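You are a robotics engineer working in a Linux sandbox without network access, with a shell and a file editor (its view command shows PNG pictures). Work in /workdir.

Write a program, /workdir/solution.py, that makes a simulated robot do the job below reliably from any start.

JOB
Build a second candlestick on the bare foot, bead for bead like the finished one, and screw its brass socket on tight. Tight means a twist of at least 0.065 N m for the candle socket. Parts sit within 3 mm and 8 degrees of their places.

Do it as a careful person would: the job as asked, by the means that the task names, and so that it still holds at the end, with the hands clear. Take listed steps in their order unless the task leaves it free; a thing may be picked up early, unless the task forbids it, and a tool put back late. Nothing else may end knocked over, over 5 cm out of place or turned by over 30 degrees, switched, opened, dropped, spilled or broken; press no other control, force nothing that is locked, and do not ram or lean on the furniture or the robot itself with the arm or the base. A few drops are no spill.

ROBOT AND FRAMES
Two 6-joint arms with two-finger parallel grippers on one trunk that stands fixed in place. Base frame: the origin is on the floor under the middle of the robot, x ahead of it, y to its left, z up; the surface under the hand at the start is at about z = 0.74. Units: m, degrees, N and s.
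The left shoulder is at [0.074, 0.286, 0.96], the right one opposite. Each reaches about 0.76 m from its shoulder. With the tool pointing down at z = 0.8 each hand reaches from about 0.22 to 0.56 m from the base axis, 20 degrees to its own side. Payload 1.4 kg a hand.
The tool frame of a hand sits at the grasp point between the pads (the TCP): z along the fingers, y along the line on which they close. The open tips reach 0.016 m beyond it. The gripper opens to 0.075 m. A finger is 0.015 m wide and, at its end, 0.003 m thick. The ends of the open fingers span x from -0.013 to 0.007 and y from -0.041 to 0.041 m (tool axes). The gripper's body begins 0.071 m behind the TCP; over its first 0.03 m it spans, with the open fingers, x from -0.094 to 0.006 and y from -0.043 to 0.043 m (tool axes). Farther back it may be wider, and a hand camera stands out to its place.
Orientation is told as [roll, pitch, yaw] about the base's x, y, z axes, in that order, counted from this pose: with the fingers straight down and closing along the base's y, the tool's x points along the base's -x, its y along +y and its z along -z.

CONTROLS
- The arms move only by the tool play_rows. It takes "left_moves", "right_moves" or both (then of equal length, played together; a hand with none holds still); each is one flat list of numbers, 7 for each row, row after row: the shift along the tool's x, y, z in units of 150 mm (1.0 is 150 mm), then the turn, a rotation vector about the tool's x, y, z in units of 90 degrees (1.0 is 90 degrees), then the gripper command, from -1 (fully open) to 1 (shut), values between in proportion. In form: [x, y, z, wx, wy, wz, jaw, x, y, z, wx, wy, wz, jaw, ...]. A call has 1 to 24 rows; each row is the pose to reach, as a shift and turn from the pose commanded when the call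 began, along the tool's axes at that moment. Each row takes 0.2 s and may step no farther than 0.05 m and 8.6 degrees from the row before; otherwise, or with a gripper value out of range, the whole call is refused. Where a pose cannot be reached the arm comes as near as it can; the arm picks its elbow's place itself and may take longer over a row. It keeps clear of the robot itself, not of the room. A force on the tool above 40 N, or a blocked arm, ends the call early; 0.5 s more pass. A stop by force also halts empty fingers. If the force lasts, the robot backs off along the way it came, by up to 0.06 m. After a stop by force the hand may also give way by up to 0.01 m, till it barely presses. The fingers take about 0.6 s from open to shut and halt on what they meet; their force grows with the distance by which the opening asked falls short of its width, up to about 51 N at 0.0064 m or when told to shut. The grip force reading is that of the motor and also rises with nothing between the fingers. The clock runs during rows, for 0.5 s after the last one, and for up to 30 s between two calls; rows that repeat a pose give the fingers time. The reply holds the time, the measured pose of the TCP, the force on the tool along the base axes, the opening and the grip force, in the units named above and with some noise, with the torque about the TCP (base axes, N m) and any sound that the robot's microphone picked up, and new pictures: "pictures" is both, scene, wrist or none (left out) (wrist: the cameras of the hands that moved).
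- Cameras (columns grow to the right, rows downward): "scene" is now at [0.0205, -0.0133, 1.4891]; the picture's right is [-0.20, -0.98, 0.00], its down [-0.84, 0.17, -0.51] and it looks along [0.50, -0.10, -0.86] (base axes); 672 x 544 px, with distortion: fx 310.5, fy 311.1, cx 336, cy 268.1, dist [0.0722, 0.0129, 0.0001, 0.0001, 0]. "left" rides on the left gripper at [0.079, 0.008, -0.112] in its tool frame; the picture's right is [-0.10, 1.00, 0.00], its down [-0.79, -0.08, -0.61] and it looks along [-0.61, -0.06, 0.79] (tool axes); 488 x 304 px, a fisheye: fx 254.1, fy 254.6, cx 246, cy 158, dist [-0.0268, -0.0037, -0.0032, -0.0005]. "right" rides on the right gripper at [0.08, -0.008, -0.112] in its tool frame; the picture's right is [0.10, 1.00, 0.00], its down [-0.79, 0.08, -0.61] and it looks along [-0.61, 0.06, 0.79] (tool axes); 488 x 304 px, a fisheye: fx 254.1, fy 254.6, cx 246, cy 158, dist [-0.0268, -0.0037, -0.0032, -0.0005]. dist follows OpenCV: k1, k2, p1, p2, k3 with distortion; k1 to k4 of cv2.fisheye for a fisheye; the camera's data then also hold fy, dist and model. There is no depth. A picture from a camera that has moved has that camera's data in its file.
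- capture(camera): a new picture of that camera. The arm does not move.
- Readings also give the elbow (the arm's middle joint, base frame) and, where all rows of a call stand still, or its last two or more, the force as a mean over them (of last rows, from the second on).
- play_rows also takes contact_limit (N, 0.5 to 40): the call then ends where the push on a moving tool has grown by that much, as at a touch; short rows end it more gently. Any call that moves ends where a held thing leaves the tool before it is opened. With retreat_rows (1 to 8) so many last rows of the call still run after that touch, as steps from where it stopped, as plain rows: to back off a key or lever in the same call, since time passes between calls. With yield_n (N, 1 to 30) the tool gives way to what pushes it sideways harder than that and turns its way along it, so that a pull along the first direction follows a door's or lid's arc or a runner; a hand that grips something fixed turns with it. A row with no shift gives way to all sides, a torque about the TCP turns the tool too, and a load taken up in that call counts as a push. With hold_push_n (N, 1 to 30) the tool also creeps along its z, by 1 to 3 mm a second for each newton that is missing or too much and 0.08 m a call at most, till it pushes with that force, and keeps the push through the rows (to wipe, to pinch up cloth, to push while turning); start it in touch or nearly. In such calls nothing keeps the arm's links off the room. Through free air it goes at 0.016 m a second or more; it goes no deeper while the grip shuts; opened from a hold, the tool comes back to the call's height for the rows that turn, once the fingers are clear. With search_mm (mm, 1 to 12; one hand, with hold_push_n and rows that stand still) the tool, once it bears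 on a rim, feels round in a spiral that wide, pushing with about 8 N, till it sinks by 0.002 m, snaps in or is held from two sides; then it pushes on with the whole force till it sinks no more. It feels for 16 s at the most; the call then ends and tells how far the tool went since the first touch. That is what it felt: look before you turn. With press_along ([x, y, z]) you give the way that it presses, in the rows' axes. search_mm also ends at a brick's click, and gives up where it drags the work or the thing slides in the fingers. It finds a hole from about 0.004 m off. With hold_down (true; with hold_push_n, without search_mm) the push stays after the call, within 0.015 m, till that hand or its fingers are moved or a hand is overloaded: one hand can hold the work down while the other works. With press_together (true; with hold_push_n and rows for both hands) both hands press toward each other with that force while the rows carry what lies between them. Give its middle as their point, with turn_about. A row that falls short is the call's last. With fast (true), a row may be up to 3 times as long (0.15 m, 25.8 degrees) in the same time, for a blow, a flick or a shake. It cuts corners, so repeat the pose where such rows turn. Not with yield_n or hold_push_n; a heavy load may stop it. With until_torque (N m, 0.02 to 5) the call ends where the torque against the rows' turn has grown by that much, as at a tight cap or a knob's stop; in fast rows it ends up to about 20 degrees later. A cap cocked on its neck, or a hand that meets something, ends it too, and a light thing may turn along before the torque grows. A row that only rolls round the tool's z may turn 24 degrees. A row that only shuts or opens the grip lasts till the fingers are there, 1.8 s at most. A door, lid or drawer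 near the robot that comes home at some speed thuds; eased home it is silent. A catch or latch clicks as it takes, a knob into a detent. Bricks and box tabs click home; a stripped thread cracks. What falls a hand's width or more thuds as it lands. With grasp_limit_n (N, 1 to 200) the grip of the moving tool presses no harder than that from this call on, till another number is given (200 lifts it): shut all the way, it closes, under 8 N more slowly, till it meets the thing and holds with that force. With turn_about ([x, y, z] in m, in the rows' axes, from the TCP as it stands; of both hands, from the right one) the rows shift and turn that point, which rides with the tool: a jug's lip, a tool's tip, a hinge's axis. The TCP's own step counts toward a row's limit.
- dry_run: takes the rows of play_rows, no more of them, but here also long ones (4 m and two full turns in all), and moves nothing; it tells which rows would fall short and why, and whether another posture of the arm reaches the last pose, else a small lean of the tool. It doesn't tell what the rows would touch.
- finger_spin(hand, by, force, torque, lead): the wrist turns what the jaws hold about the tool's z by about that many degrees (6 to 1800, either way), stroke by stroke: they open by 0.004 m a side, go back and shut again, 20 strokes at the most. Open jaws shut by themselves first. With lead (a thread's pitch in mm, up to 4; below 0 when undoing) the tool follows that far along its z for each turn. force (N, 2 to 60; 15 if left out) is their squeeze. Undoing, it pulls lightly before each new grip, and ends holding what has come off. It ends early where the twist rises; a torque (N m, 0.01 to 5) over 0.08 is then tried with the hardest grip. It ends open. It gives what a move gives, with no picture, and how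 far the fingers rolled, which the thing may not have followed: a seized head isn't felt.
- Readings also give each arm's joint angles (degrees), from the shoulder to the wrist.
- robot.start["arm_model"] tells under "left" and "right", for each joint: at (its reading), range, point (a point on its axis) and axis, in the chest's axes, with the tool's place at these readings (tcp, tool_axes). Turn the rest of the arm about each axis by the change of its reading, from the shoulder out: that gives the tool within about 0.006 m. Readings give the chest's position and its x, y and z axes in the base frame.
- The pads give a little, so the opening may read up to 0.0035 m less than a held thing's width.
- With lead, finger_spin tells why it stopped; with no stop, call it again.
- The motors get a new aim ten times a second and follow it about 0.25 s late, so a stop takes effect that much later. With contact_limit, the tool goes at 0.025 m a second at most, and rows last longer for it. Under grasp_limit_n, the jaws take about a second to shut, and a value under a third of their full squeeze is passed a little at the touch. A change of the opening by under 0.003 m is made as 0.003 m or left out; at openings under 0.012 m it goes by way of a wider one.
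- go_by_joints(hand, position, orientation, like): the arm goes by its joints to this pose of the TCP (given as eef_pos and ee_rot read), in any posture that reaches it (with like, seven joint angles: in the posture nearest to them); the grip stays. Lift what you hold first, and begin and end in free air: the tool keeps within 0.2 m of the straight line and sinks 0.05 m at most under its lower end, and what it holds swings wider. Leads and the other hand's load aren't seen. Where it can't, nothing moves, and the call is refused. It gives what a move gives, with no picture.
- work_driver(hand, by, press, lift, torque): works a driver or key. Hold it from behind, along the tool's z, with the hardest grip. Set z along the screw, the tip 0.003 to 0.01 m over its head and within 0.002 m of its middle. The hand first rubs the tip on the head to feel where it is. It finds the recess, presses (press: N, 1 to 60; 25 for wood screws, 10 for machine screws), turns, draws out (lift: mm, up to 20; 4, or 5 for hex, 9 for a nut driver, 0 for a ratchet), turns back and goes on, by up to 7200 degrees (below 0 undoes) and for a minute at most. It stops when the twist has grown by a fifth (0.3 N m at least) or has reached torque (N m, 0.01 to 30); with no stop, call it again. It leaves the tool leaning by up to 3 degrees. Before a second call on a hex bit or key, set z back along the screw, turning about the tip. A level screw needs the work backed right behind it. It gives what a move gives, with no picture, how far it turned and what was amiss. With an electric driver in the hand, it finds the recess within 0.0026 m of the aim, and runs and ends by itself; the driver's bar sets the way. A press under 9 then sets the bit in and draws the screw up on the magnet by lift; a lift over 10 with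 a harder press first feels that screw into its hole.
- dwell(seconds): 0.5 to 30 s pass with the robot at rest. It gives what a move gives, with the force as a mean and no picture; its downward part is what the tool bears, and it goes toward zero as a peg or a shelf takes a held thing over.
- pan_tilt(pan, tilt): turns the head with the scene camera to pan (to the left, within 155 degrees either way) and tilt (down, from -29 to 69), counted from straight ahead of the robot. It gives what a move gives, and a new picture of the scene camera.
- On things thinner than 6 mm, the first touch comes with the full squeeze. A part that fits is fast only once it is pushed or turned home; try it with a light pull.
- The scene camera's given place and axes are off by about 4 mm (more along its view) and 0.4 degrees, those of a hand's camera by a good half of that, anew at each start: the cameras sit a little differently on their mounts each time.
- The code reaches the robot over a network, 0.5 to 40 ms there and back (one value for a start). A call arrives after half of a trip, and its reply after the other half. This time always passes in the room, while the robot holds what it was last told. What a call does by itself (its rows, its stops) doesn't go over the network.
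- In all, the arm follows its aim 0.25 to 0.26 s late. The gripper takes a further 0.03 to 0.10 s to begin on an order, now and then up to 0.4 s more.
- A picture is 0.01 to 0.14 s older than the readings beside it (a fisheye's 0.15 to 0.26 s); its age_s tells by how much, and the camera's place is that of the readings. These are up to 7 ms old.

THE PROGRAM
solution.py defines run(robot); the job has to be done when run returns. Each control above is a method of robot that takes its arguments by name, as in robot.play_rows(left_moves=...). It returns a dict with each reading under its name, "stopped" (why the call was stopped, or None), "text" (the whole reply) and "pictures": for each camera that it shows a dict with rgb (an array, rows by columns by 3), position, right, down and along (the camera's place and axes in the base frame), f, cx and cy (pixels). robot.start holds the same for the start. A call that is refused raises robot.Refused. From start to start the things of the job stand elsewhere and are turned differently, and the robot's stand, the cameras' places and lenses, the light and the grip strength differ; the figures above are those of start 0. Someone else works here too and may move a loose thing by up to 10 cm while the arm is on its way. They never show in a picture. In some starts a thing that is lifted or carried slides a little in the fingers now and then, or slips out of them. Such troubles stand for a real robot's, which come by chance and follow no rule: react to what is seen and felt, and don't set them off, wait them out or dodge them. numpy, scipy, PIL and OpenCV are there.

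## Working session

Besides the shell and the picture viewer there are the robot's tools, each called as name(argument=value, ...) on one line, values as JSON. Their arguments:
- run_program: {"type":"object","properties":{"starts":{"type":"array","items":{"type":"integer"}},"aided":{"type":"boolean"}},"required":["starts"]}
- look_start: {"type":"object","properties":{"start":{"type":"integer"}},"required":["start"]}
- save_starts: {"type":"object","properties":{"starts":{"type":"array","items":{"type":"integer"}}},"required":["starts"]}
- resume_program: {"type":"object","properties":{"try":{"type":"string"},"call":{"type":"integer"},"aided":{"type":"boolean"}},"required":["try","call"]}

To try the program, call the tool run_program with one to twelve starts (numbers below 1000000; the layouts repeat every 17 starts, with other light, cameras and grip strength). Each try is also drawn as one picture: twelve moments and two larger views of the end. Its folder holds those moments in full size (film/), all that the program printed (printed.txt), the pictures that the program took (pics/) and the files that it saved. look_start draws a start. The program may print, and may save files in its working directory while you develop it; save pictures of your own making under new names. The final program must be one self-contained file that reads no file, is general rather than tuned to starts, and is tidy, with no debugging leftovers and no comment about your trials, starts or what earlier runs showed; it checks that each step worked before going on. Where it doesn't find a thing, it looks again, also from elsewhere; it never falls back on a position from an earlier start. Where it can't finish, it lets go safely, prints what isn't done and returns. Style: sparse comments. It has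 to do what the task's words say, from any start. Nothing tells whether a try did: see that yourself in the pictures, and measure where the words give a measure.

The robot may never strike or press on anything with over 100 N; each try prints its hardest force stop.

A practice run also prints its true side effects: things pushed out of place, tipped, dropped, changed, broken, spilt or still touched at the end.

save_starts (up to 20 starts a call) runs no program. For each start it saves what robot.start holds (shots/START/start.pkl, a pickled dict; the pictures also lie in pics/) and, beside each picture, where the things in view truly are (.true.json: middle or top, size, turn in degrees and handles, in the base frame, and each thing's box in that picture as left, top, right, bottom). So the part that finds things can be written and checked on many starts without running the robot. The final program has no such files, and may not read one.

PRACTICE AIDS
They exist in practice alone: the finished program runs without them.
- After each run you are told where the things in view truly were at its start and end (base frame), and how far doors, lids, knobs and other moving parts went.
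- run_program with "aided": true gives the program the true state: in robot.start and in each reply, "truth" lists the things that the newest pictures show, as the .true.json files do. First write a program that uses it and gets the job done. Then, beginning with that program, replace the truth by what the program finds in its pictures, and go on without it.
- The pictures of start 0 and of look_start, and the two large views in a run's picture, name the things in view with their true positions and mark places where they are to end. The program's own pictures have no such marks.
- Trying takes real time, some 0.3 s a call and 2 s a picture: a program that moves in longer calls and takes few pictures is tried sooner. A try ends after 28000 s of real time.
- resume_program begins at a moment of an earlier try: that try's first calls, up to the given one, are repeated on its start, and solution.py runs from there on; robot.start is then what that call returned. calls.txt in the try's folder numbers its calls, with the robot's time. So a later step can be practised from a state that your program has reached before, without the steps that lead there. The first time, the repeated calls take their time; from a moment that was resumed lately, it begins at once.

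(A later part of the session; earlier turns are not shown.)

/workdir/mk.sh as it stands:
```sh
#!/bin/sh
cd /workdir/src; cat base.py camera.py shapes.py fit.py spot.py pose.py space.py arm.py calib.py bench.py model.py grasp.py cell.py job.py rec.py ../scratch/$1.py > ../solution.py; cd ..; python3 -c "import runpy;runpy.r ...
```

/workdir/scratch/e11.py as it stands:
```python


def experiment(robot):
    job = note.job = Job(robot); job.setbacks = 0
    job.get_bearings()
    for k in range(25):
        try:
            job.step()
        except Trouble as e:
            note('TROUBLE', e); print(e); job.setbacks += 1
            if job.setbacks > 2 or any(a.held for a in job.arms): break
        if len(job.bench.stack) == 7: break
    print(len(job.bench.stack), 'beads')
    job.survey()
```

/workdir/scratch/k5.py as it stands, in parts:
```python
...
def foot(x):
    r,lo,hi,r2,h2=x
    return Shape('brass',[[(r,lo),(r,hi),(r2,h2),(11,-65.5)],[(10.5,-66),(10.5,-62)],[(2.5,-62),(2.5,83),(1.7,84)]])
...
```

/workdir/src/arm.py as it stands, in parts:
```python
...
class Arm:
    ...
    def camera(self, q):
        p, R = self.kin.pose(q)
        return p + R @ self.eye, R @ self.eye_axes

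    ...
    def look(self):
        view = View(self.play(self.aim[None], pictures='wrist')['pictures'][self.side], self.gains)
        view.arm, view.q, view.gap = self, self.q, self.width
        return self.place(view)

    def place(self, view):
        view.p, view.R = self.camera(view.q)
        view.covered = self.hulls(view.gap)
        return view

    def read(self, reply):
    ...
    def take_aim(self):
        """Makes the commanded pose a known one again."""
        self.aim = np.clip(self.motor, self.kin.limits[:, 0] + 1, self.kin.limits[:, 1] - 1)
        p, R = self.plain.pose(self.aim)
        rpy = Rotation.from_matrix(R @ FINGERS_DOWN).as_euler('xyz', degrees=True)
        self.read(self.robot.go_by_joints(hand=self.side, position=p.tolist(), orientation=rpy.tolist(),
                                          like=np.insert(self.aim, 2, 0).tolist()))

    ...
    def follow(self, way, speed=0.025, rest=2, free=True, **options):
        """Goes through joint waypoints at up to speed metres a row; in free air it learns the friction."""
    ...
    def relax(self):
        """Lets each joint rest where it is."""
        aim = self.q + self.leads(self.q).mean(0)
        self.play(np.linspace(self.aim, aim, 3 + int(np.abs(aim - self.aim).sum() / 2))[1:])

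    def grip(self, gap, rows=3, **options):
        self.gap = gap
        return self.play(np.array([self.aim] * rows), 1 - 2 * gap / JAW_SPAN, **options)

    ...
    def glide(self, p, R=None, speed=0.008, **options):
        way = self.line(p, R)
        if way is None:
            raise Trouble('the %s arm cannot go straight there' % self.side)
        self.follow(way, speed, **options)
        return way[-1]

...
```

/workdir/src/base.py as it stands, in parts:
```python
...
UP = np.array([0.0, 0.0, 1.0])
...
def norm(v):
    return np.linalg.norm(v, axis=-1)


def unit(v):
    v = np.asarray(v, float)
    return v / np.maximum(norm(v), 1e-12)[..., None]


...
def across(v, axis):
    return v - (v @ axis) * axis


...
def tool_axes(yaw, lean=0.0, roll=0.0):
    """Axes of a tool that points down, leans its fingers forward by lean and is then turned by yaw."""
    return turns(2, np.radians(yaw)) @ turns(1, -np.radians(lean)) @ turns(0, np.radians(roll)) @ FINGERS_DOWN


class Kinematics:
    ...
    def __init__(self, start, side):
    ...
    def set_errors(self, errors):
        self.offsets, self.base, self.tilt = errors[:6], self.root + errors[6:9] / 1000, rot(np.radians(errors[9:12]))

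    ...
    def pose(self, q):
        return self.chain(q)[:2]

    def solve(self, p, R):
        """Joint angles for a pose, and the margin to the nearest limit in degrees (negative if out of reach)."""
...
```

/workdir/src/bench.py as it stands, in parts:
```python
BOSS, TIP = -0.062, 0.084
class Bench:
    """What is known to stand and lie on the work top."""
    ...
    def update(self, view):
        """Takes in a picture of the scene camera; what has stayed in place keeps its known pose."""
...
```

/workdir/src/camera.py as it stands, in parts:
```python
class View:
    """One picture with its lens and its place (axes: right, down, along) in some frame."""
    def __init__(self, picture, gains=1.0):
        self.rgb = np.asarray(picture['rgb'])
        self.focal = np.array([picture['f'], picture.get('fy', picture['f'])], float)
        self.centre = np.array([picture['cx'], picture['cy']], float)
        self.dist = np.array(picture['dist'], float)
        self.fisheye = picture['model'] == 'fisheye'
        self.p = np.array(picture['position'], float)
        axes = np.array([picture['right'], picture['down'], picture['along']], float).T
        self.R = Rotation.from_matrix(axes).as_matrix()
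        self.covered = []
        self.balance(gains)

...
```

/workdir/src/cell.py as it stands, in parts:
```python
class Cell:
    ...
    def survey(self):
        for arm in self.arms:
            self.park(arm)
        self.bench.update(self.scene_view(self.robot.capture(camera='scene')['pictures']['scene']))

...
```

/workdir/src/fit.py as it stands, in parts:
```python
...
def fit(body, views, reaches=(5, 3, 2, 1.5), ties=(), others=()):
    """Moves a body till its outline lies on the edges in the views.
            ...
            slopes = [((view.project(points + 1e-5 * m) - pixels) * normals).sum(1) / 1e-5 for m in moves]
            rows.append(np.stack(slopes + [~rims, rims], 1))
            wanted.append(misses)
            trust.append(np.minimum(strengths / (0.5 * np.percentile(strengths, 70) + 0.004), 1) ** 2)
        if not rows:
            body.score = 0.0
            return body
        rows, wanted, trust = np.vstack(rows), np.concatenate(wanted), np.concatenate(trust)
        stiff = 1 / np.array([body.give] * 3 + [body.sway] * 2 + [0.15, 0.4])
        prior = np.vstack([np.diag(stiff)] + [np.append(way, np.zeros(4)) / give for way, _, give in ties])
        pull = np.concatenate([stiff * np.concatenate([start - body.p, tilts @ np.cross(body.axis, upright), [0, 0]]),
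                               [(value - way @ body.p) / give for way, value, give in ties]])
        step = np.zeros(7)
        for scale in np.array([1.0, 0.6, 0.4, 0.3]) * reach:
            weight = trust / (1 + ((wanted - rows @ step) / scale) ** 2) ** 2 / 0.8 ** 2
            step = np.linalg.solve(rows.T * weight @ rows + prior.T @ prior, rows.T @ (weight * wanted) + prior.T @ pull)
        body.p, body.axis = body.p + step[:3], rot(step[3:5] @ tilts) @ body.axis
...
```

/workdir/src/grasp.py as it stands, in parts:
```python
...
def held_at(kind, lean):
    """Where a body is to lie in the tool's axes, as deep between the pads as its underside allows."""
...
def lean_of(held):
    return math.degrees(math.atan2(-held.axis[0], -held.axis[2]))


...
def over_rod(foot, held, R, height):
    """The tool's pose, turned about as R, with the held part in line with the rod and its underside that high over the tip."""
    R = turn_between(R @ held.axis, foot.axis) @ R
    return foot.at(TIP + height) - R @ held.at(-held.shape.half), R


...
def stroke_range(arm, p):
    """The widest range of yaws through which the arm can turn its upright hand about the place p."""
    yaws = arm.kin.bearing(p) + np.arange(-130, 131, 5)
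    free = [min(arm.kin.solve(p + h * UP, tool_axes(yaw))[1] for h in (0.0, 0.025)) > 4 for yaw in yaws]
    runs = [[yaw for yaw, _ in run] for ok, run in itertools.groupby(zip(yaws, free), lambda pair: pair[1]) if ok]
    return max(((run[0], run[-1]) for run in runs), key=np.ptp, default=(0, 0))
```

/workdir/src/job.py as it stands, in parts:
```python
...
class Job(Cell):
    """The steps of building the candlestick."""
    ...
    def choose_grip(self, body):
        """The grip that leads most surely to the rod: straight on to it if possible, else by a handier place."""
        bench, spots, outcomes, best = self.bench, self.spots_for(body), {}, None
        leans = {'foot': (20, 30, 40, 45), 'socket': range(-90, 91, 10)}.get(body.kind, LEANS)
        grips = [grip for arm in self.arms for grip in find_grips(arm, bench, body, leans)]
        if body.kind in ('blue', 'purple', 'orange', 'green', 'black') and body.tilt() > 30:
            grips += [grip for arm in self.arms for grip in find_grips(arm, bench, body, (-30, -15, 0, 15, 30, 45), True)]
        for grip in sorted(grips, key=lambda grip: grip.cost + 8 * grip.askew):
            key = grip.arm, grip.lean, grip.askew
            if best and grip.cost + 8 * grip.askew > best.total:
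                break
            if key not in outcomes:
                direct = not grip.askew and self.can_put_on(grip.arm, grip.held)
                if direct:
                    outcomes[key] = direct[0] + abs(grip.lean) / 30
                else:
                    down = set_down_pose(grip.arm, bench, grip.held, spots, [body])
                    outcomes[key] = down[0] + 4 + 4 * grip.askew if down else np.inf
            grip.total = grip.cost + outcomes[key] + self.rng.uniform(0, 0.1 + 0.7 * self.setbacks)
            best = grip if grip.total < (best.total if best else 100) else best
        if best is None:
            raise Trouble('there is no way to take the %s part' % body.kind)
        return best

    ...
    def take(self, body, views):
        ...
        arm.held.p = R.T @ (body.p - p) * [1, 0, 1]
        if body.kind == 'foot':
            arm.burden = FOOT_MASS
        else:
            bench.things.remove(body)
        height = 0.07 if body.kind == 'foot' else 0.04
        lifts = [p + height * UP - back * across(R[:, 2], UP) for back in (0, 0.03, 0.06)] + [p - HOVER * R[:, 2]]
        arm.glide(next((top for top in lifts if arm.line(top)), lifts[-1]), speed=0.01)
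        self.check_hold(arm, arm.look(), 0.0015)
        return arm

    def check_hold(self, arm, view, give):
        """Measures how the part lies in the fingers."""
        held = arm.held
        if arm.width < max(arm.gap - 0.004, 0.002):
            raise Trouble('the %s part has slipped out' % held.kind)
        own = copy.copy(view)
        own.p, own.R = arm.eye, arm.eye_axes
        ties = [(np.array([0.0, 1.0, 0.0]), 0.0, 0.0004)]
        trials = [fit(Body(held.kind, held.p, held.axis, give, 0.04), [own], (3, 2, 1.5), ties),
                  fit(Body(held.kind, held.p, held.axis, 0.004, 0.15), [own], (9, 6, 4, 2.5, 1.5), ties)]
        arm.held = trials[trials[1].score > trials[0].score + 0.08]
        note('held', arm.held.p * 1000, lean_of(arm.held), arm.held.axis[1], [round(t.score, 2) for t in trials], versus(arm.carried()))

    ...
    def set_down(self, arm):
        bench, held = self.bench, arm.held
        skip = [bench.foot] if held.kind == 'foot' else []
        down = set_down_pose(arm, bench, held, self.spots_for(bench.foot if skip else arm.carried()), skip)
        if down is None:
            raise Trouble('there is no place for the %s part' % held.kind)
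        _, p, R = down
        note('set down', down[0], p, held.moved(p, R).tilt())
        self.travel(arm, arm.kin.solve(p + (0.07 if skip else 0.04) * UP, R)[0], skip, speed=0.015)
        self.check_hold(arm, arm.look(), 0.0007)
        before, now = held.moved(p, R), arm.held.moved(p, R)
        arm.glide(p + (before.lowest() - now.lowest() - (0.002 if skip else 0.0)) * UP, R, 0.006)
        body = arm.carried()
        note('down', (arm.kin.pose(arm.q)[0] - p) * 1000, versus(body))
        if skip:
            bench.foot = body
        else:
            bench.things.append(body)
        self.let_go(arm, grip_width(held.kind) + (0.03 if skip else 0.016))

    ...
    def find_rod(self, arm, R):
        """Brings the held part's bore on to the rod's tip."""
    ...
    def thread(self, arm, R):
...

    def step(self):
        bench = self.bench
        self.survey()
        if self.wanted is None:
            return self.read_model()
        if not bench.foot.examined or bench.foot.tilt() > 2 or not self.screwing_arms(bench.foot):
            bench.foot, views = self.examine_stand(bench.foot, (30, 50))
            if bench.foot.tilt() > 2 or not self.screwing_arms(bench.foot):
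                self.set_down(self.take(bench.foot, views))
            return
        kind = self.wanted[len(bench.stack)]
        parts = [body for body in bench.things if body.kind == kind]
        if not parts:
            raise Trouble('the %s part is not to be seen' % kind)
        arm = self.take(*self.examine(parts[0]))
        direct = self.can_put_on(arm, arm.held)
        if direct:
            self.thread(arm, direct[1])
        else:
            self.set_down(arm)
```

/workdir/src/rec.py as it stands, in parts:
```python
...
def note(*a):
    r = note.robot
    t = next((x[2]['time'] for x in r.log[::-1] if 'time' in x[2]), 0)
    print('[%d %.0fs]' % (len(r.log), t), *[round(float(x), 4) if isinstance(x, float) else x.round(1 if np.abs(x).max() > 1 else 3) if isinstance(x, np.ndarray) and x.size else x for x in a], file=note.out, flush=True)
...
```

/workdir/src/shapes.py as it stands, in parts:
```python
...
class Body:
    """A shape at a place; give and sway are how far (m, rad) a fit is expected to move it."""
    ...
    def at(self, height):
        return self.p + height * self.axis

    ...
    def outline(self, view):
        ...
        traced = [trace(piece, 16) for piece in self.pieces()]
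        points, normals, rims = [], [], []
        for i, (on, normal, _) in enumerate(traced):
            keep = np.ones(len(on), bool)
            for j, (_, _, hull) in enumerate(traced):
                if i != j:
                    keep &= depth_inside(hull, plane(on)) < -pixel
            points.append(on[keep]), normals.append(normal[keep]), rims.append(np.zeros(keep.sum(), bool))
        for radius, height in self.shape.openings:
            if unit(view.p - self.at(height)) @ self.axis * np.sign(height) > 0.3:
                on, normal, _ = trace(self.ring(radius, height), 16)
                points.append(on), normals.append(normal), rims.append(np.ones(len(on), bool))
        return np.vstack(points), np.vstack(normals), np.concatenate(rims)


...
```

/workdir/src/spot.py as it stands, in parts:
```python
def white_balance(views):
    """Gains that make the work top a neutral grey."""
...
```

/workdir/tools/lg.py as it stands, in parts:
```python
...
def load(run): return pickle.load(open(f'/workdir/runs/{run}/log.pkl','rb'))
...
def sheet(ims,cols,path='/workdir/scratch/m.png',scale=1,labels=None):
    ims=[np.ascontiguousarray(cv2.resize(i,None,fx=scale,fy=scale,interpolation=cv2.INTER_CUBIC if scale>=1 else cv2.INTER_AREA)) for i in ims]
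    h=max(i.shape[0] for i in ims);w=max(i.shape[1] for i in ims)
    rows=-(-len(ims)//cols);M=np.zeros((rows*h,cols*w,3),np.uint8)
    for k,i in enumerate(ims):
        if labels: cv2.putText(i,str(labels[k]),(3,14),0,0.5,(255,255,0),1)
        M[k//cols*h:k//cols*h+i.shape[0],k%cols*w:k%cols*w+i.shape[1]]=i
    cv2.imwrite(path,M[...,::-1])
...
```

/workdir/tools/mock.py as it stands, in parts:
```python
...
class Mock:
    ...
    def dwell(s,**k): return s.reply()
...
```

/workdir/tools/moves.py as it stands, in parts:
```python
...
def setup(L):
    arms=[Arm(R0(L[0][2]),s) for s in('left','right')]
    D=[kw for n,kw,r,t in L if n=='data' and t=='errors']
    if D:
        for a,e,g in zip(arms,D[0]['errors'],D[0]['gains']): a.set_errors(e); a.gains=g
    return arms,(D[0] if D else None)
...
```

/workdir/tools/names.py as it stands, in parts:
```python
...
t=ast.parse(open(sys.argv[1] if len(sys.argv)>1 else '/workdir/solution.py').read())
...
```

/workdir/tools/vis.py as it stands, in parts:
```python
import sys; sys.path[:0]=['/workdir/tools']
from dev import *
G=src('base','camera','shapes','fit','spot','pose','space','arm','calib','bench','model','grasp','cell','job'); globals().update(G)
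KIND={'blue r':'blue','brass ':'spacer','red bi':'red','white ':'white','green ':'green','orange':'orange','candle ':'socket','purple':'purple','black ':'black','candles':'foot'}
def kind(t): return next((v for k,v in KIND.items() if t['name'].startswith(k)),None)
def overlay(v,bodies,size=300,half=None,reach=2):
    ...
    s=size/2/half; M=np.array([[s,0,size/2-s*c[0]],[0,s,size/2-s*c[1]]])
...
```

```bash
cd /workdir && cp -r src scratch/src_018
cut -c1-150 runs/018_start0/notes.txt | sed 's/  */ /g' | head -100
```

```text
[38 87s] calibration 0.4094 [36, 32]
[46 108s] stand [0.475 0.092 0.834] 1.1677 0.8139 
[46 108s] model ['blue', 'spacer', 'red', 'white', 'green', 'spacer', 'orange'] 0.6875
[52 123s] stand [ 0.491 -0.075 0.834] 0.0645 0.836 vs [-2.4 -1. -0.4] t0
[52 123s] grip foot right 20 False 0.035 0.3628 6.173
[55 128s] hover [ 1.8 1.4 -0.9] 0.8652
[58 134s] at grip [ 0.867 -0.309 0.363]
[59 136s] closed 0.0049 0.005 51.2
[61 140s] held [ 8.5 0. 30.3] 19.659 0.0003 [0.85, 0.88] vs [-2.7 -0.7 -0.2] t1
[61 140s] set down 1.7545 [0.259 0.158 0.855] 0.0
[64 148s] held [ 8.4 0. 30.3] 19.7317 -0.0002 [0.88, 0.88] vs [-2. -0.2 -0.3] t1
[65 152s] down [-1.8 -2.8 0.2] vs [-2. -0.3 -0.7] t1
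[77 181s] stand [0.258 0.154 0.824] 0.1103 0.762 vs [-1.2 -0.9 0.2] t0
[81 191s] examined blue 1 0.0017 0.6519 vs [-2. -0.2 0. ] t0
[81 191s] grip blue right 20 False 0.047 0.3557 1.1789
[84 198s] hover [-1.2 -0.4 0.8] 0.7431
[85 201s] at grip [0.299 0.342 0.693]
[86 204s] closed 0.0323 0.033 14.5
[88 208s] held [1.6 0. 5.9] 20.5235 -0.0051 [0.65, 0.59] vs [-4.5 -1.2 1. ] t0
[91 217s] held [ 1.4 -0. 6. ] 19.9293 -0.0005 [0.58, 0.57] vs [-3. -2.2 0.3] t0
[91 217s] rod [-1.2 0.1 -0. ] 0.0169 0.8592 vs [-2.4 -0.9 0. ] t0
[93 221s] held [1.3 0.1 5.8] 19.4827 -0.0 [0.55, 0.55] vs [-2.5 -2.6 0.3] t0
[93 221s] rod [ 0.795 -0.018 -0.001] 0.0119 0.8836 vs [-1.6 -0.9 0. ] t0
[93 221s] miss [ 1.9 -0.3 -4.2] true [ 1. -2. -4.] t0/0
[95 223s] held [1.3 0.1 5.8] 19.2288 0.0011 [0.6, 0.59] vs [-2.5 -2.5 -0.1] t0
[95 223s] rod [-0.731 -0.463 -0.024] 0.0131 0.9076 vs [-2.3 -1.3 0. ] t0
[95 223s] miss [-0. 0.1 -3.9] true [ 0. -1. -4.] t0/0
[96 225s] dipped -0.6336 true [ 0. 0. 12.] t2/0
[97 229s] lowered [-0.049 -0.144 -0.199] true [-1. 0. 84.] t1/0
[106 251s] stand [0.257 0.153 0.823] 0.3159 0.9119 vs [-1.6 -2.3 -1.2] t0
[106 251s] shown [0.714]
[112 267s] examined spacer 1 0.0014 0.6622 vs [-2.1 -1. 0.5] t0
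[112 267s] grip spacer left 0 False 0.04 0.0219 0.0946
[115 274s] hover [ 0.444 0.271 -0.442] 0.6049
[116 277s] at grip [ 0.588 -0.37 0.081]
[117 280s] closed 0.0247 0.026 14.7
[119 283s] held [ 0.4 -0.2 12. ] 1.3053 -0.0043 [0.7, 0.73] vs [-1.7 -1. -1.3] t0
[121 288s] held [-0.8 -0.1 13.8] 0.8929 0.0237 [0.64, 0.73] vs [-0.4 -2.7 -3.2] t2
[121 288s] rod [0.311 0.187 0.008] 0.0163 0.8688 vs [-1.2 -1.2 0. ] t0
[123 292s] held [-0.7 -0.2 13.8] 0.5599 0.018 [0.68, 0.59] vs [ 0. -2.7 -2.8] t1
[123 292s] rod [ 0.045 -0.124 0.015] 0.0186 0.8703 vs [-1.1 -1.3 0. ] t0
[123 292s] miss [ 0.8 0.4 -5.6] true [ 2. -1. -8.5] t1/0
[124 294s] dipped -0.5408 true [1. 0. 8.5] t2/0
[125 298s] lowered [ 0.5 -1.3 0.5] true [ 0. 0. 76.5] t1/0
[131 311s] stand [0.258 0.153 0.822] 0.5784 0.8702 vs [-0.6 -2. -1.6] t0
[131 311s] shown [0.75 0.545]
[137 324s] examined red 1 0.0004 0.628 vs [-2.9 -1.8 0. ] t180
[137 324s] grip red left 0 False 0.044 0.612 0.7367
[143 345s] hover [ 1.1 0.1 -0.2] 0.7359
[145 349s] at grip [ 1.2 0.5 -0.2]
[146 352s] closed 0.0289 0.03 14.7
[148 355s] held [0.4 0.2 6.8] -0.2883 -0.0128 [0.62, 0.61] vs [-2. -2.1 0.9] t180
[151 362s] held [0.6 0.2 6.7] -0.3578 -0.0279 [0.64, 0.69] vs [-2.7 -0.4 1.1] t178
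[151 362s] rod [-1.1 -0.7 0. ] 0.0214 0.9031 vs [-1.7 -1. 0. ] t0
[153 366s] held [0.7 0.1 6.7] 0.2748 -0.0287 [0.68, 0.67] vs [-2.4 -0.8 -0.1] t178
[153 366s] rod [ 0.45 -0.092 0.005] 0.0423 0.9057 vs [-1.2 -1.1 0. ] t0
[153 366s] miss [ 0.2 -0.3 -5.9] true [-1. 0. -6.] t178/0
[154 369s] dipped 0.4121 true [ 0. 0. 11.] t176/0
[155 372s] lowered [0.2 0.9 1.2] true [-1. 0. 78.] t178/0
[161 384s] stand [0.258 0.153 0.823] 0.3805 0.8344 vs [-1.3 -2. -0.6] t0
[161 384s] shown [0.714 0.727 0.75 ]
[167 399s] examined white 1 0.0035 0.7378 vs [-1.8 -1.1 -0. ] t0
[167 399s] grip white left 0 False 0.046 0.2471 0.2797
[170 409s] hover [0.176 0.442 0.963] 0.7179
[171 412s] at grip [ 0.26 0.662 -0.619]
[172 415s] closed 0.0312 0.032 14.7
[174 419s] held [ 0.6 -0.1 10.1] 0.3402 -0.001 [0.59, 0.59] vs [-1. -1.1 -0.2] t0
[176 424s] held [ 0.6 -0.1 10.2] 0.5463 -0.0003 [0.52, 0.46] vs [-1.1 -1.1 -0.2] t0
[176 424s] rod [0.431 0.814 0.007] 0.0393 0.8026 vs [-0.9 -1.1 -0. ] t0
[178 428s] held [ 0.7 -0.1 10.2] 0.7092 0.0017 [0.57, 0.55] vs [-1. -1.2 0.2] t1
[178 428s] rod [0.465 0.006 0.015] 0.045 0.8406 vs [-0.4 -1.1 0. ] t0
[178 428s] miss [ 0.6 1.1 -6.2] true [ 0. 1. -6.] t1/0
[181 431s] held [ 0.6 -0.1 10.2] 0.7614 0.0043 [0.52, 0.53] vs [-1.9 -1.5 0.1] t1
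[181 431s] rod [-0.833 -0.272 0.002] 0.0354 0.8266 vs [-1.3 -1.4 0. ] t0
[181 431s] miss [-0.4 0.1 -6.1] true [-1. 0. -6.] t1/0
[182 433s] dipped 1.5391 true [ 0. -1. 9.] t3/0
[183 437s] lowered [0.116 0.374 0.077] true [ 0. 0. 76.] t1/0
[189 449s] stand [0.258 0.154 0.823] 0.6247 0.7724 vs [-0.6 -0.9 -0.8] t0
[189 449s] shown [0.714 0.727 0.667 1. ]
[195 463s] examined green 1 0.0009 0.6044 vs [-2.3 -2.2 -0. ] t0
[195 463s] grip green left 0 False 0.036 0.3188 0.3811
[201 484s] hover [ 1.2 0.5 -0.3] 0.6758
[202 487s] at grip [ 0.484 -0.043 -0.016]
[203 490s] closed 0.0209 0.022 15.2
[205 494s] held [-1. -0.1 6.6] -1.5558 0.0068 [0.78, 0.72] vs [-1.9 -0.8 -0.3] t0
[207 499s] held [-1.1 -0.2 6.6] -1.8153 0.0089 [0.77, 0.77] vs [-1.9 -1.3 0.3] t1
[207 499s] rod [-0.842 -0.522 0.005] 0.0299 0.8296 vs [-1.4 -1.1 0. ] t0
[209 503s] held [-1.1 -0.1 6.6] -1.6522 0.0074 [0.8, 0.78] vs [-1.7 -1.6 0.1] t1
[209 503s] rod [ 0.681 -0.328 0.012] 0.0373 0.8314 vs [-0.7 -1.4 0. ] t0
[209 503s] miss [-0.1 0.2 -6. ] true [-1. 0. -6.] t1/0
[210 505s] dipped 0.3931 true [ 0. 0. 11.] t4/0
[211 508s] lowered [-0.909 0.049 0.647] true [ 0. 1. 68.] t2/0
[217 522s] stand [0.257 0.157 0.823] 2.2597 0.6062 vs [-1.6 2.2 -0.5] t0
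[217 522s] shown [0.607 0.636 0.75 0.917 0.857]
[223 535s] examined spacer 1 0.0014 0.587 vs [-2.7 -0.5 0.5] t0
[223 535s] grip spacer left 0 False 0.04 0.2977 0.3451
[228 556s] hover [ 1.7 -0.3 -0. ] 0.6071
[229 560s] at grip [ 0.202 -0.705 0.336]
[230 562s] closed 0.0251 0.026 15.3
[232 566s] held [ 1. -0.2 12.1] 1.5128 -0.0062 [0.71, 0.69] vs [-1.9 -1.3 -0.8] t0
```

View /workdir/runs/018_start0/film.png

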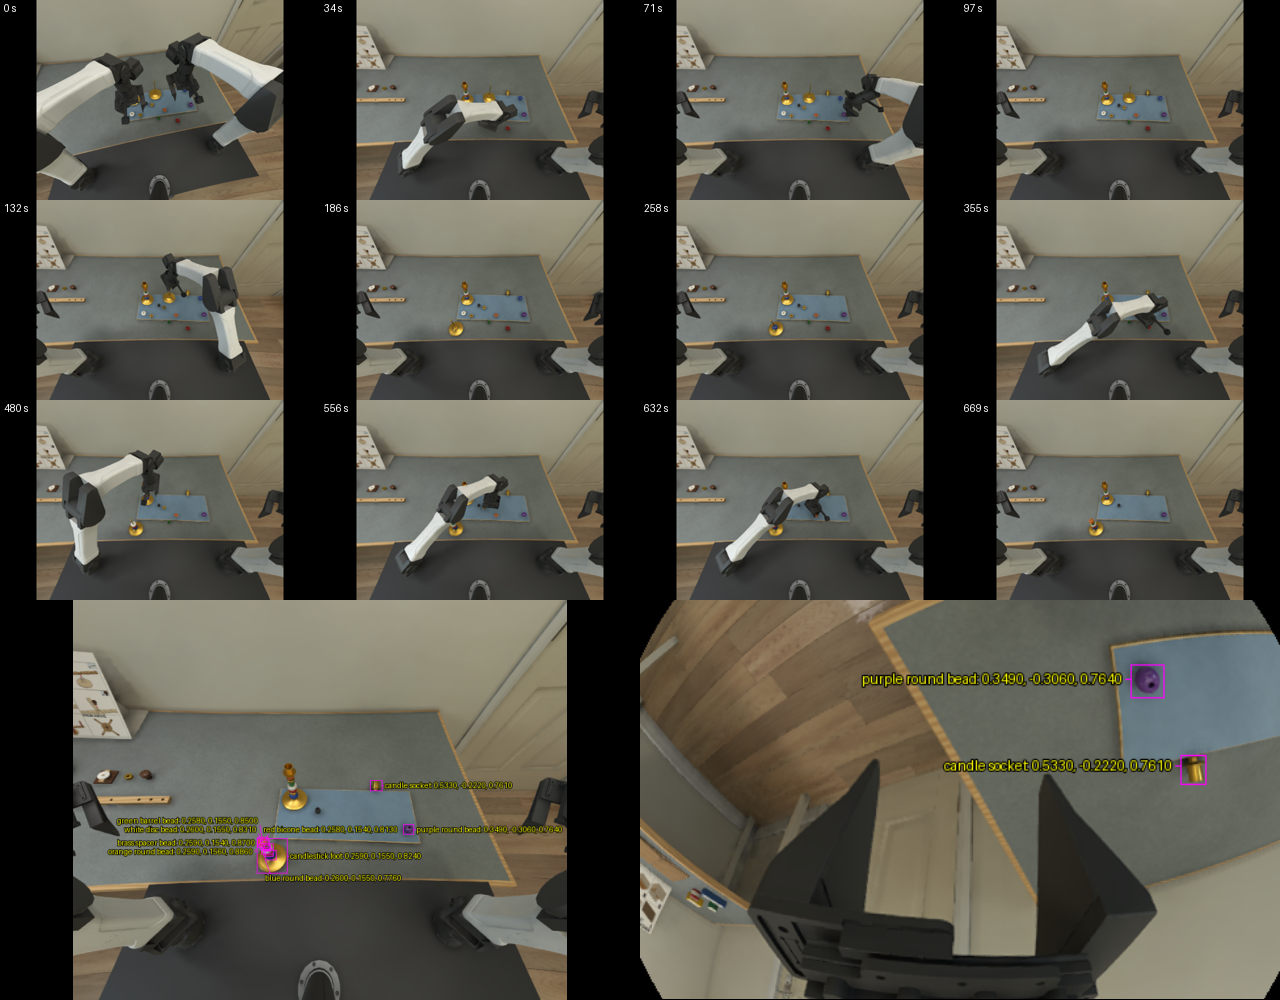

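```bash
cd /workdir && tail -8 runs/018_start0/calls.txt | cut -c1-100 && cat > tools/state.py <<'E'
# prints python source that restores a Job from a try's log (for resume_program experiments)
import sys; sys.path.insert(0,'/workdir/tools')
from lg import *
L=load(sys.argv[1]); D=[kw for n,kw,r,t in L if n=='data' and t=='errors'][0]
print('''

def restored(robot, beads):
    job = note.job = Job.__new__(Job); job.setbacks = 0
    robot.start = dict(robot.start); now = dict(robot.start)
    robot.start.update(%r)
    robot.start['pictures'] = {s: dict(p, rgb=np.zeros((304, 488, 3), np.uint8)) for s, p in %r.items()}
    Job.__init__(job, robot)
    for a, e, g in zip(job.arms, %r, %r):
        a.set_errors(np.array(e)); a.gains = np.array(g); a.read(robot.dwell(seconds=0.5)); a.take_aim()
    pic = robot.capture(camera='scene')['pictures']['scene']
    job.gains = white_balance([View(pic)]); job.scene = View(pic, job.gains); job.scene.p, job.scene.R = np.array(%r), np.array(%r)
    job.bench, job.doubt = Bench(job.scene), 0.0
    b = job.bench
    if b.model.p[0] < b.foot.p[0]: b.model, b.foot = b.foot, b.model
    job.wanted = 'blue spacer red white green spacer orange socket'.split(); b.stack = job.wanted[:beads]; b.things = []
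    return job
'''%({k:v for k,v in L[0][2].items() if k not in('pictures','truth','text')},{s:{k:(v.tolist() if hasattr(v,'tolist') else v) for k,v in L[0][2]['pictures'][s].items() if k!='rgb'} for s in('left','right')},[e.tolist() for e in D['errors']],[g.tolist() for g in D['gains']],D['scene'][0].tolist(),D['scene'][1].tolist()))
E
python3 - <<'E'
s=open('/workdir/src/job.py').read()
s=s.replace('''    def step(self):''','''    def turn_hand(self, arm, held, first, last, height, speed=0.025):
        """Turns the upright hand about the rod, with the socket's underside that high over the tip."""
        way = [arm.kin.solve(*over_rod(self.bench.foot, held, tool_axes(yaw), height))[0]
               for yaw in np.linspace(first, last, 2 + int(abs(last - first) / 5))]
        return arm.follow([arm.q] + way[1:], speed, free=False)

    def step(self):''')
s=s.replace('''        if direct:
            self.thread(arm, direct[1])''','''        if direct and kind == 'socket':
            self.screw_on(arm)
        elif direct:
            self.thread(arm, direct[1])''')
open('/workdir/src/job.py','w').write(s)
E
cat > scratch/x12.py <<'E'


def screw_on(self, arm):
    bench, robot = self.bench, self.robot
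    low, high = stroke_range(arm, bench.foot.at(TIP + 0.02))
    high = min(high, low + 200)
    note('range', low, high)
    self.find_rod(arm, tool_axes(high))
    held = arm.held
    def state(what):
        r = arm.reply
        T = r.get('truth') or robot.capture(camera='scene')['truth']
        S = {t['name'][:7]: t for t in T}; s, f = S.get('candle '), S.get('candles')
        note(what, 'z %.1f' % ((arm.kin.pose(arm.q)[0] + arm.kin.pose(arm.q)[1] @ held.at(-.019) - bench.foot.at(TIP))[2] * 1000), 'lag', (arm.aim - arm.motor).round(2), 'tz', r[arm.side + '_torque'][2], 'fz', r[arm.side + '_ft_force'][2], s and (s['centre'][2], s['yaw'], s['tilt']), f and (f['centre'][:2], f['yaw'], f['tilt']), [l for l in r['text'].split('\n') if 'sound' in l])
    state('on')
    for k in range(14):
        z = -0.004 - 0.0005 * k
        for a, b in zip(np.linspace(high, low, 3), np.linspace(high, low, 3)[1:]):
            self.turn_hand(arm, held, a, b, z - 0.003); state('turn%d' % k)
        arm.relax(); arm.grip(0.038, 4)
        self.turn_hand(arm, held, low, high, z + 0.001); arm.grip(0, 7, grasp_limit_n=12); state('regrip')
    arm.held = None; arm.relax(); arm.grip(0.045, 4); arm.glide(arm.kin.pose(arm.q)[0] + 0.045 * UP)
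    bench.stack.append('socket')
Job.screw_on = screw_on

def experiment(robot):
    job = restored(robot, 7)
    for k in range(6):
        try:
            job.step()
        except Trouble as e:
            note('TROUBLE', e); print(e); job.setbacks += 1
            if job.setbacks > 2 or any(a.held for a in job.arms): break
        if len(job.bench.stack) == 8: break
    job.survey()
E
python3 tools/state.py 018_start0 > scratch/st018.py; cat scratch/st018.py scratch/x12.py > scratch/e12.py; ./mk.sh e12
```

```text
268 654.5 s play_rows
269 656.0 s play_rows
270 658.4 s play_rows
271 659.7 s play_rows
272 663.3 s play_rows
273 664.0 s play_rows
274 669.4 s play_rows
275 669.4 s capture
```

resume_program(try="018_start0", call=275, aided=true)

```text
start 0: the program ran to its end; ended at 934 s after 112 calls; force stops 0; side effects: none; picture: runs/019_start0/film.png
truly, at the start (base frame, m): candlestick foot middle [0.493, -0.074, 0.834], turned -90.0 degrees; blue round bead middle [0.481, -0.306, 0.764], turned -47.0 degrees; brass spacer bead middle [0.407, -0.035, 0.755], turned 4.0 degrees; red bicone bead middle [0.258, -0.185, 0.752], turned -60.0 degrees; white disc bead middle [0.364, 0.111, 0.756], turned -81.0 degrees; green barrel bead middle [0.299, -0.063, 0.754], turned -167.0 degrees; brass spacer bead middle [0.345, 0.057, 0.755], turned -96.0 degrees; orange round bead middle [0.346, -0.114, 0.761], turned 62.0 degrees; candle socket middle [0.533, -0.222, 0.761], turned 115.0 degrees; finished candlestick middle [0.477, 0.092, 0.848], turned -92.0 degrees; purple round bead middle [0.349, -0.306, 0.764], turned -92.0 degrees; black barrel bead middle [0.422, 0.004, 0.764], turned -92.0 degrees; blue project board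 middle [0.418, -0.096, 0.745], turned -92.0 degrees
truly, at the end (base frame, m): candlestick foot middle [0.259, 0.155, 0.824], turned -52.0 degrees; blue round bead middle [0.26, 0.155, 0.776], turned 21.0 degrees; brass spacer bead middle [0.259, 0.154, 0.87], turned 72.0 degrees; red bicone bead middle [0.258, 0.154, 0.813], turned -139.0 degrees; white disc bead middle [0.26, 0.155, 0.831], turned -35.0 degrees; green barrel bead middle [0.258, 0.155, 0.85], turned 153.0 degrees; orange round bead middle [0.259, 0.156, 0.886], turned -9.0 degrees; candle socket middle [0.244, 0.022, 0.759], turned 177.0 degrees; purple round bead middle [0.349, -0.306, 0.764], turned -92.0 degrees
the socket part is not where it was seen
```

```bash
cd /workdir && cut -c1-190 runs/019_start0/notes.txt | sed 's/  */ /g' | head -70
```

```text
[14 689s] stand [0.257 0.155 0.824] 0.7416 0.6405 vs [-1.8 0.3 0.4] t0
[21 708s] examined socket 2 47.7416 0.6198 vs [-2.3 -0.5 -0.2] t48
[21 708s] grip socket right 50 False 0.042 0.3604 5.7101
[24 716s] hover [-0.54 -0.173 0.645] 0.7251
[27 722s] at grip [ 0.6 -1.8 -0.8]
[28 725s] closed 0.0277 0.028 14.6
[30 728s] held [ 6.1 0.1 10.1] 48.4941 -0.0027 [0.8, 0.79] vs [-2.7 -2.3 -0. ] t47
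[30 728s] set down 1.1532 [ 0.279 -0.043 0.77 ] 0.0
[33 736s] held [6. 0.2 9.8] 48.7498 -0.0128 [0.52, 0.52] vs [-2. -1.3 -0.7] t2
[34 739s] down [-1.9 -1.5 -1.1] vs [-2.1 -1.7 -0.9] t1
[42 759s] examined socket 1 0.0029 0.8469 vs [-1.7 -0.9 0. ] t0
[42 759s] grip socket left 0 False 0.042 0.0485 0.0814
[48 780s] hover [0.2 0.6 1. ] 0.6083
[49 783s] at grip [0.4 0.307 0.21 ]
[50 786s] closed 0.0277 0.028 14.7
[52 790s] held [0.5 0. 8.4] -8.8503 0.0182 [0.45, 0.55] vs [-3. 0.9 3.1] t0
[52 790s] set down 0.3757 [ 0.281 -0.042 0.767] 0.0
[54 793s] held [0.5 0. 8.4] -9.0405 0.014 [0.52, 0.54] vs [-2. 0.4 3.1] t8
[55 796s] down [0.7 1.1 4.4] vs [-2.3 0.1 3.4] t9
[64 816s] examined socket 1 0.0047 0.924 vs [-2.7 -1.5 0. ] t0
[64 816s] grip socket left 0 False 0.042 0.0187 0.1046
[70 834s] hover [0.5 1.1 0.8] 0.6187
[73 839s] at grip [ 0.351 -0.696 -0.716]
[74 842s] closed 0.0277 0.028 15.4
[76 846s] held [ 1.1 0. 10.1] -8.8686 0.0112 [0.45, 0.53] vs [-2.7 1.2 3.1] t0
[76 846s] set down 0.352 [ 0.281 -0.032 0.769] 0.0
[78 849s] held [ 1.2 0. 10.2] -8.915 0.0207 [0.52, 0.51] vs [-2.5 0.6 4.3] t8
[79 852s] down [ 1. -0.5 4.7] vs [-2. -0.5 3.6] t8
[88 872s] examined socket 1 0.0036 0.8646 vs [-2.8 -0.8 0. ] t0
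[88 872s] grip socket left 0 False 0.042 0.0188 0.0818
[93 889s] hover [0.701 0.297 0.789] 0.5619
[95 893s] at grip [-0.741 -0.757 -0.685]
[96 896s] closed 0.0277 0.028 15.6
[98 900s] held [ 2.4 0.1 12. ] -8.2959 0.0082 [0.45, 0.55] vs [-2.5 0.6 3. ] t0
[98 900s] set down 0.3392 [ 0.282 -0.034 0.77 ] 0.0
[100 903s] held [ 2.5 0.1 11.9] -8.2747 0.0076 [0.51, 0.49] vs [-2.2 0.5 4. ] t8
[101 906s] down [-0.1 -0.8 4.6] vs [-2.1 0.2 3.6] t8
[110 927s] TROUBLE the socket part is not where it was seen
```

```bash
cd /workdir && cat > tools/hand.py <<'E'
import sys; sys.path.insert(0,'/workdir/tools')
from moves import *
import copy
def hand_views(run,base=None):
    L=load(run); B=load(base) if base else L; arms,D=setup(B); out={}
    for i,(n,kw,r,t) in enumerate(L):
        for a in arms:
            if n=='play_rows' and a.side in (r.get('pictures') or {}):
                a.aim=None; a.read(r); w=View(r['pictures'][a.side],a.gains); w.arm,w.q,w.gap=a,a.q,a.width; a.place(w); w.truth=r.get('truth')
                o=copy.copy(w); o.p,o.R=a.eye,a.eye_axes; w.own=o; out[i+1]=w
    return out
E
cat > scratch/h1.py <<'E'
import sys; sys.path.insert(0,'/workdir/tools')
from hand import *
V=hand_views('019_start0','018_start0'); ims=[]
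for i in (52,76):
    o=V[i].own; h=held_at('socket',0); ties=[(np.array([0,1.,0]),0,.0004)]
    a=fit(Body('socket',h.p,h.axis,.0015,.04),[o],(3,2,1.5),ties); b=fit(Body('socket',h.p,h.axis,.004,.15),[o],(9,6,4,2.5,1.5),ties)
    print(a.p,lean_of(a),b.p,lean_of(b),h.p)
    ims+=[overlay(o,[a],400),overlay(o,[b],400)]
V=hand_views('018_start0')
for i,k in ((119,'spacer'),(121,'spacer'),(88,'blue'),(174,'white')):
    o=V[i].own; h=held_at(k,20*(k=='blue')); a=fit(Body(k,h.p,h.axis,.0015,.04),[o],(3,2,1.5),ties); ims.append(overlay(o,[a],400))
sheet(ims,4)
E
python3 scratch/h1.py
```

```text
[-0.0015 -0.0002  0.0122] -0.19874627027304717 [0.0004 0.     0.0084] -8.79341525899387 [-0.0003  0.      0.013 ]
[-0.0006 -0.0002  0.0136] -0.6466832026503009 [0.0012 0.     0.01  ] -8.919874672991192 [-0.0003  0.      0.013 ]
```

View /workdir/scratch/m.png

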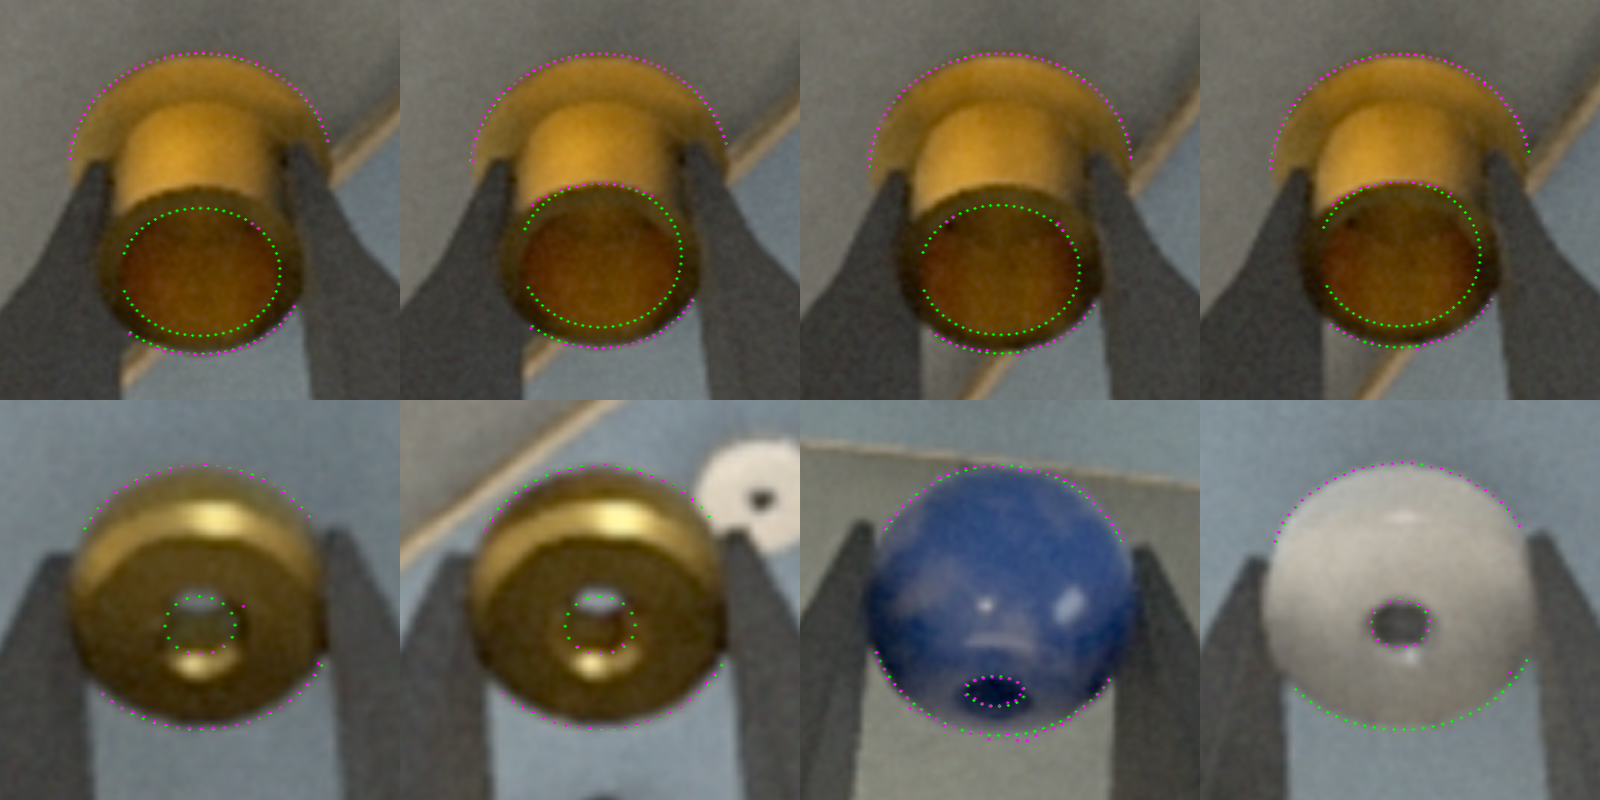

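```bash
cd /workdir && python3 - <<'E'
s=open('src/job.py').read()
a=s.index("        ties = [(np.array([0.0, 1.0, 0.0])"); b=s.index("        note('held'")
s=s[:a]+'''        own.dull = held.shape.colour == 'brass'
        middle, level = np.array([0.0, 1.0, 0.0]), unit(np.cross([0, 1, 0], arm.kin.pose(arm.q)[1][2]))
        trials = [fit(Body(held.kind, held.p, held.axis, 0.001, 0.03), [own], (3, 2, 1.5), [(middle, 0.0, 0.0004)]),
                  fit(Body(held.kind, held.p, held.axis, 0.005, 0.1), [own], (10, 7, 4, 2.5, 1.5),
                      [(middle, 0.0, 0.0004), (level, level @ held.p, 0.0012)])]
        if trials[1].score > trials[0].score + 0.15:
            arm.held = trials[1]
        elif fresh or norm(across(trials[0].p - held.p, unit(held.p - own.p))) > 0.0004:
            arm.held = trials[0]
'''+s[b:]
s=s.replace("def check_hold(self, arm, view, give)","def check_hold(self, arm, view, fresh=False)").replace("arm.look(), 0.0015)","arm.look(), True)").replace(", 0.0007)",")")
open('src/job.py','w').write(s)
s=open('src/shapes.py').read()
s=s.replace("for radius, height in self.shape.openings:\n            if unit","for radius, height in [] if view.dull else self.shape.openings:\n            if unit")
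open('src/shapes.py','w').write(s)
s=open('src/camera.py').read()
s=s.replace("self.covered = []","self.covered, self.dull = [], False")
open('src/camera.py','w').write(s)
s=open('src/fit.py').read()
s=s.replace("+ [0.15, 0.4])","+ [0.25 if body.shape.colour == 'brass' else 0.15, 0.4])")
open('src/fit.py','w').write(s)
E
./mk.sh e12
```

```text
(no output)
```

resume_program(try="018_start0", call=275, aided=true)

```text
start 0: the program ran to its end; ended at 1121 s after 154 calls; force stops 0; side effects: none; picture: runs/020_start0/film.png
truly, at the start (base frame, m): candlestick foot middle [0.493, -0.074, 0.834], turned -90.0 degrees; blue round bead middle [0.481, -0.306, 0.764], turned -47.0 degrees; brass spacer bead middle [0.407, -0.035, 0.755], turned 4.0 degrees; red bicone bead middle [0.258, -0.185, 0.752], turned -60.0 degrees; white disc bead middle [0.364, 0.111, 0.756], turned -81.0 degrees; green barrel bead middle [0.299, -0.063, 0.754], turned -167.0 degrees; brass spacer bead middle [0.345, 0.057, 0.755], turned -96.0 degrees; orange round bead middle [0.346, -0.114, 0.761], turned 62.0 degrees; candle socket middle [0.533, -0.222, 0.761], turned 115.0 degrees; finished candlestick middle [0.477, 0.092, 0.848], turned -92.0 degrees; purple round bead middle [0.349, -0.306, 0.764], turned -92.0 degrees; black barrel bead middle [0.422, 0.004, 0.764], turned -92.0 degrees; blue project board middle [0.418, -0.096, 0.745], turned -92.0 degrees
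truly, at the end (base frame, m): candlestick foot middle [0.267, 0.172, 0.824], turned -109.0 degrees; blue round bead middle [0.267, 0.171, 0.776], turned -37.0 degrees; brass spacer bead middle [0.266, 0.172, 0.87], turned 13.0 degrees; red bicone bead middle [0.266, 0.172, 0.813], turned 163.0 degrees; white disc bead middle [0.267, 0.171, 0.831], turned -93.0 degrees; green barrel bead middle [0.266, 0.172, 0.851], turned 94.0 degrees; brass spacer bead middle [0.266, 0.171, 0.795], turned -150.0 degrees; orange round bead middle [0.267, 0.172, 0.887], turned -68.0 degrees; candle socket middle [0.267, 0.172, 0.917], turned -179.0 degrees; purple round bead middle [0.349, -0.306, 0.764], turned -92.0 degrees
the left arm was stopped: stopped in row 4 (left hand): the held thing left the tool; the commanded pose is now the measured one
```

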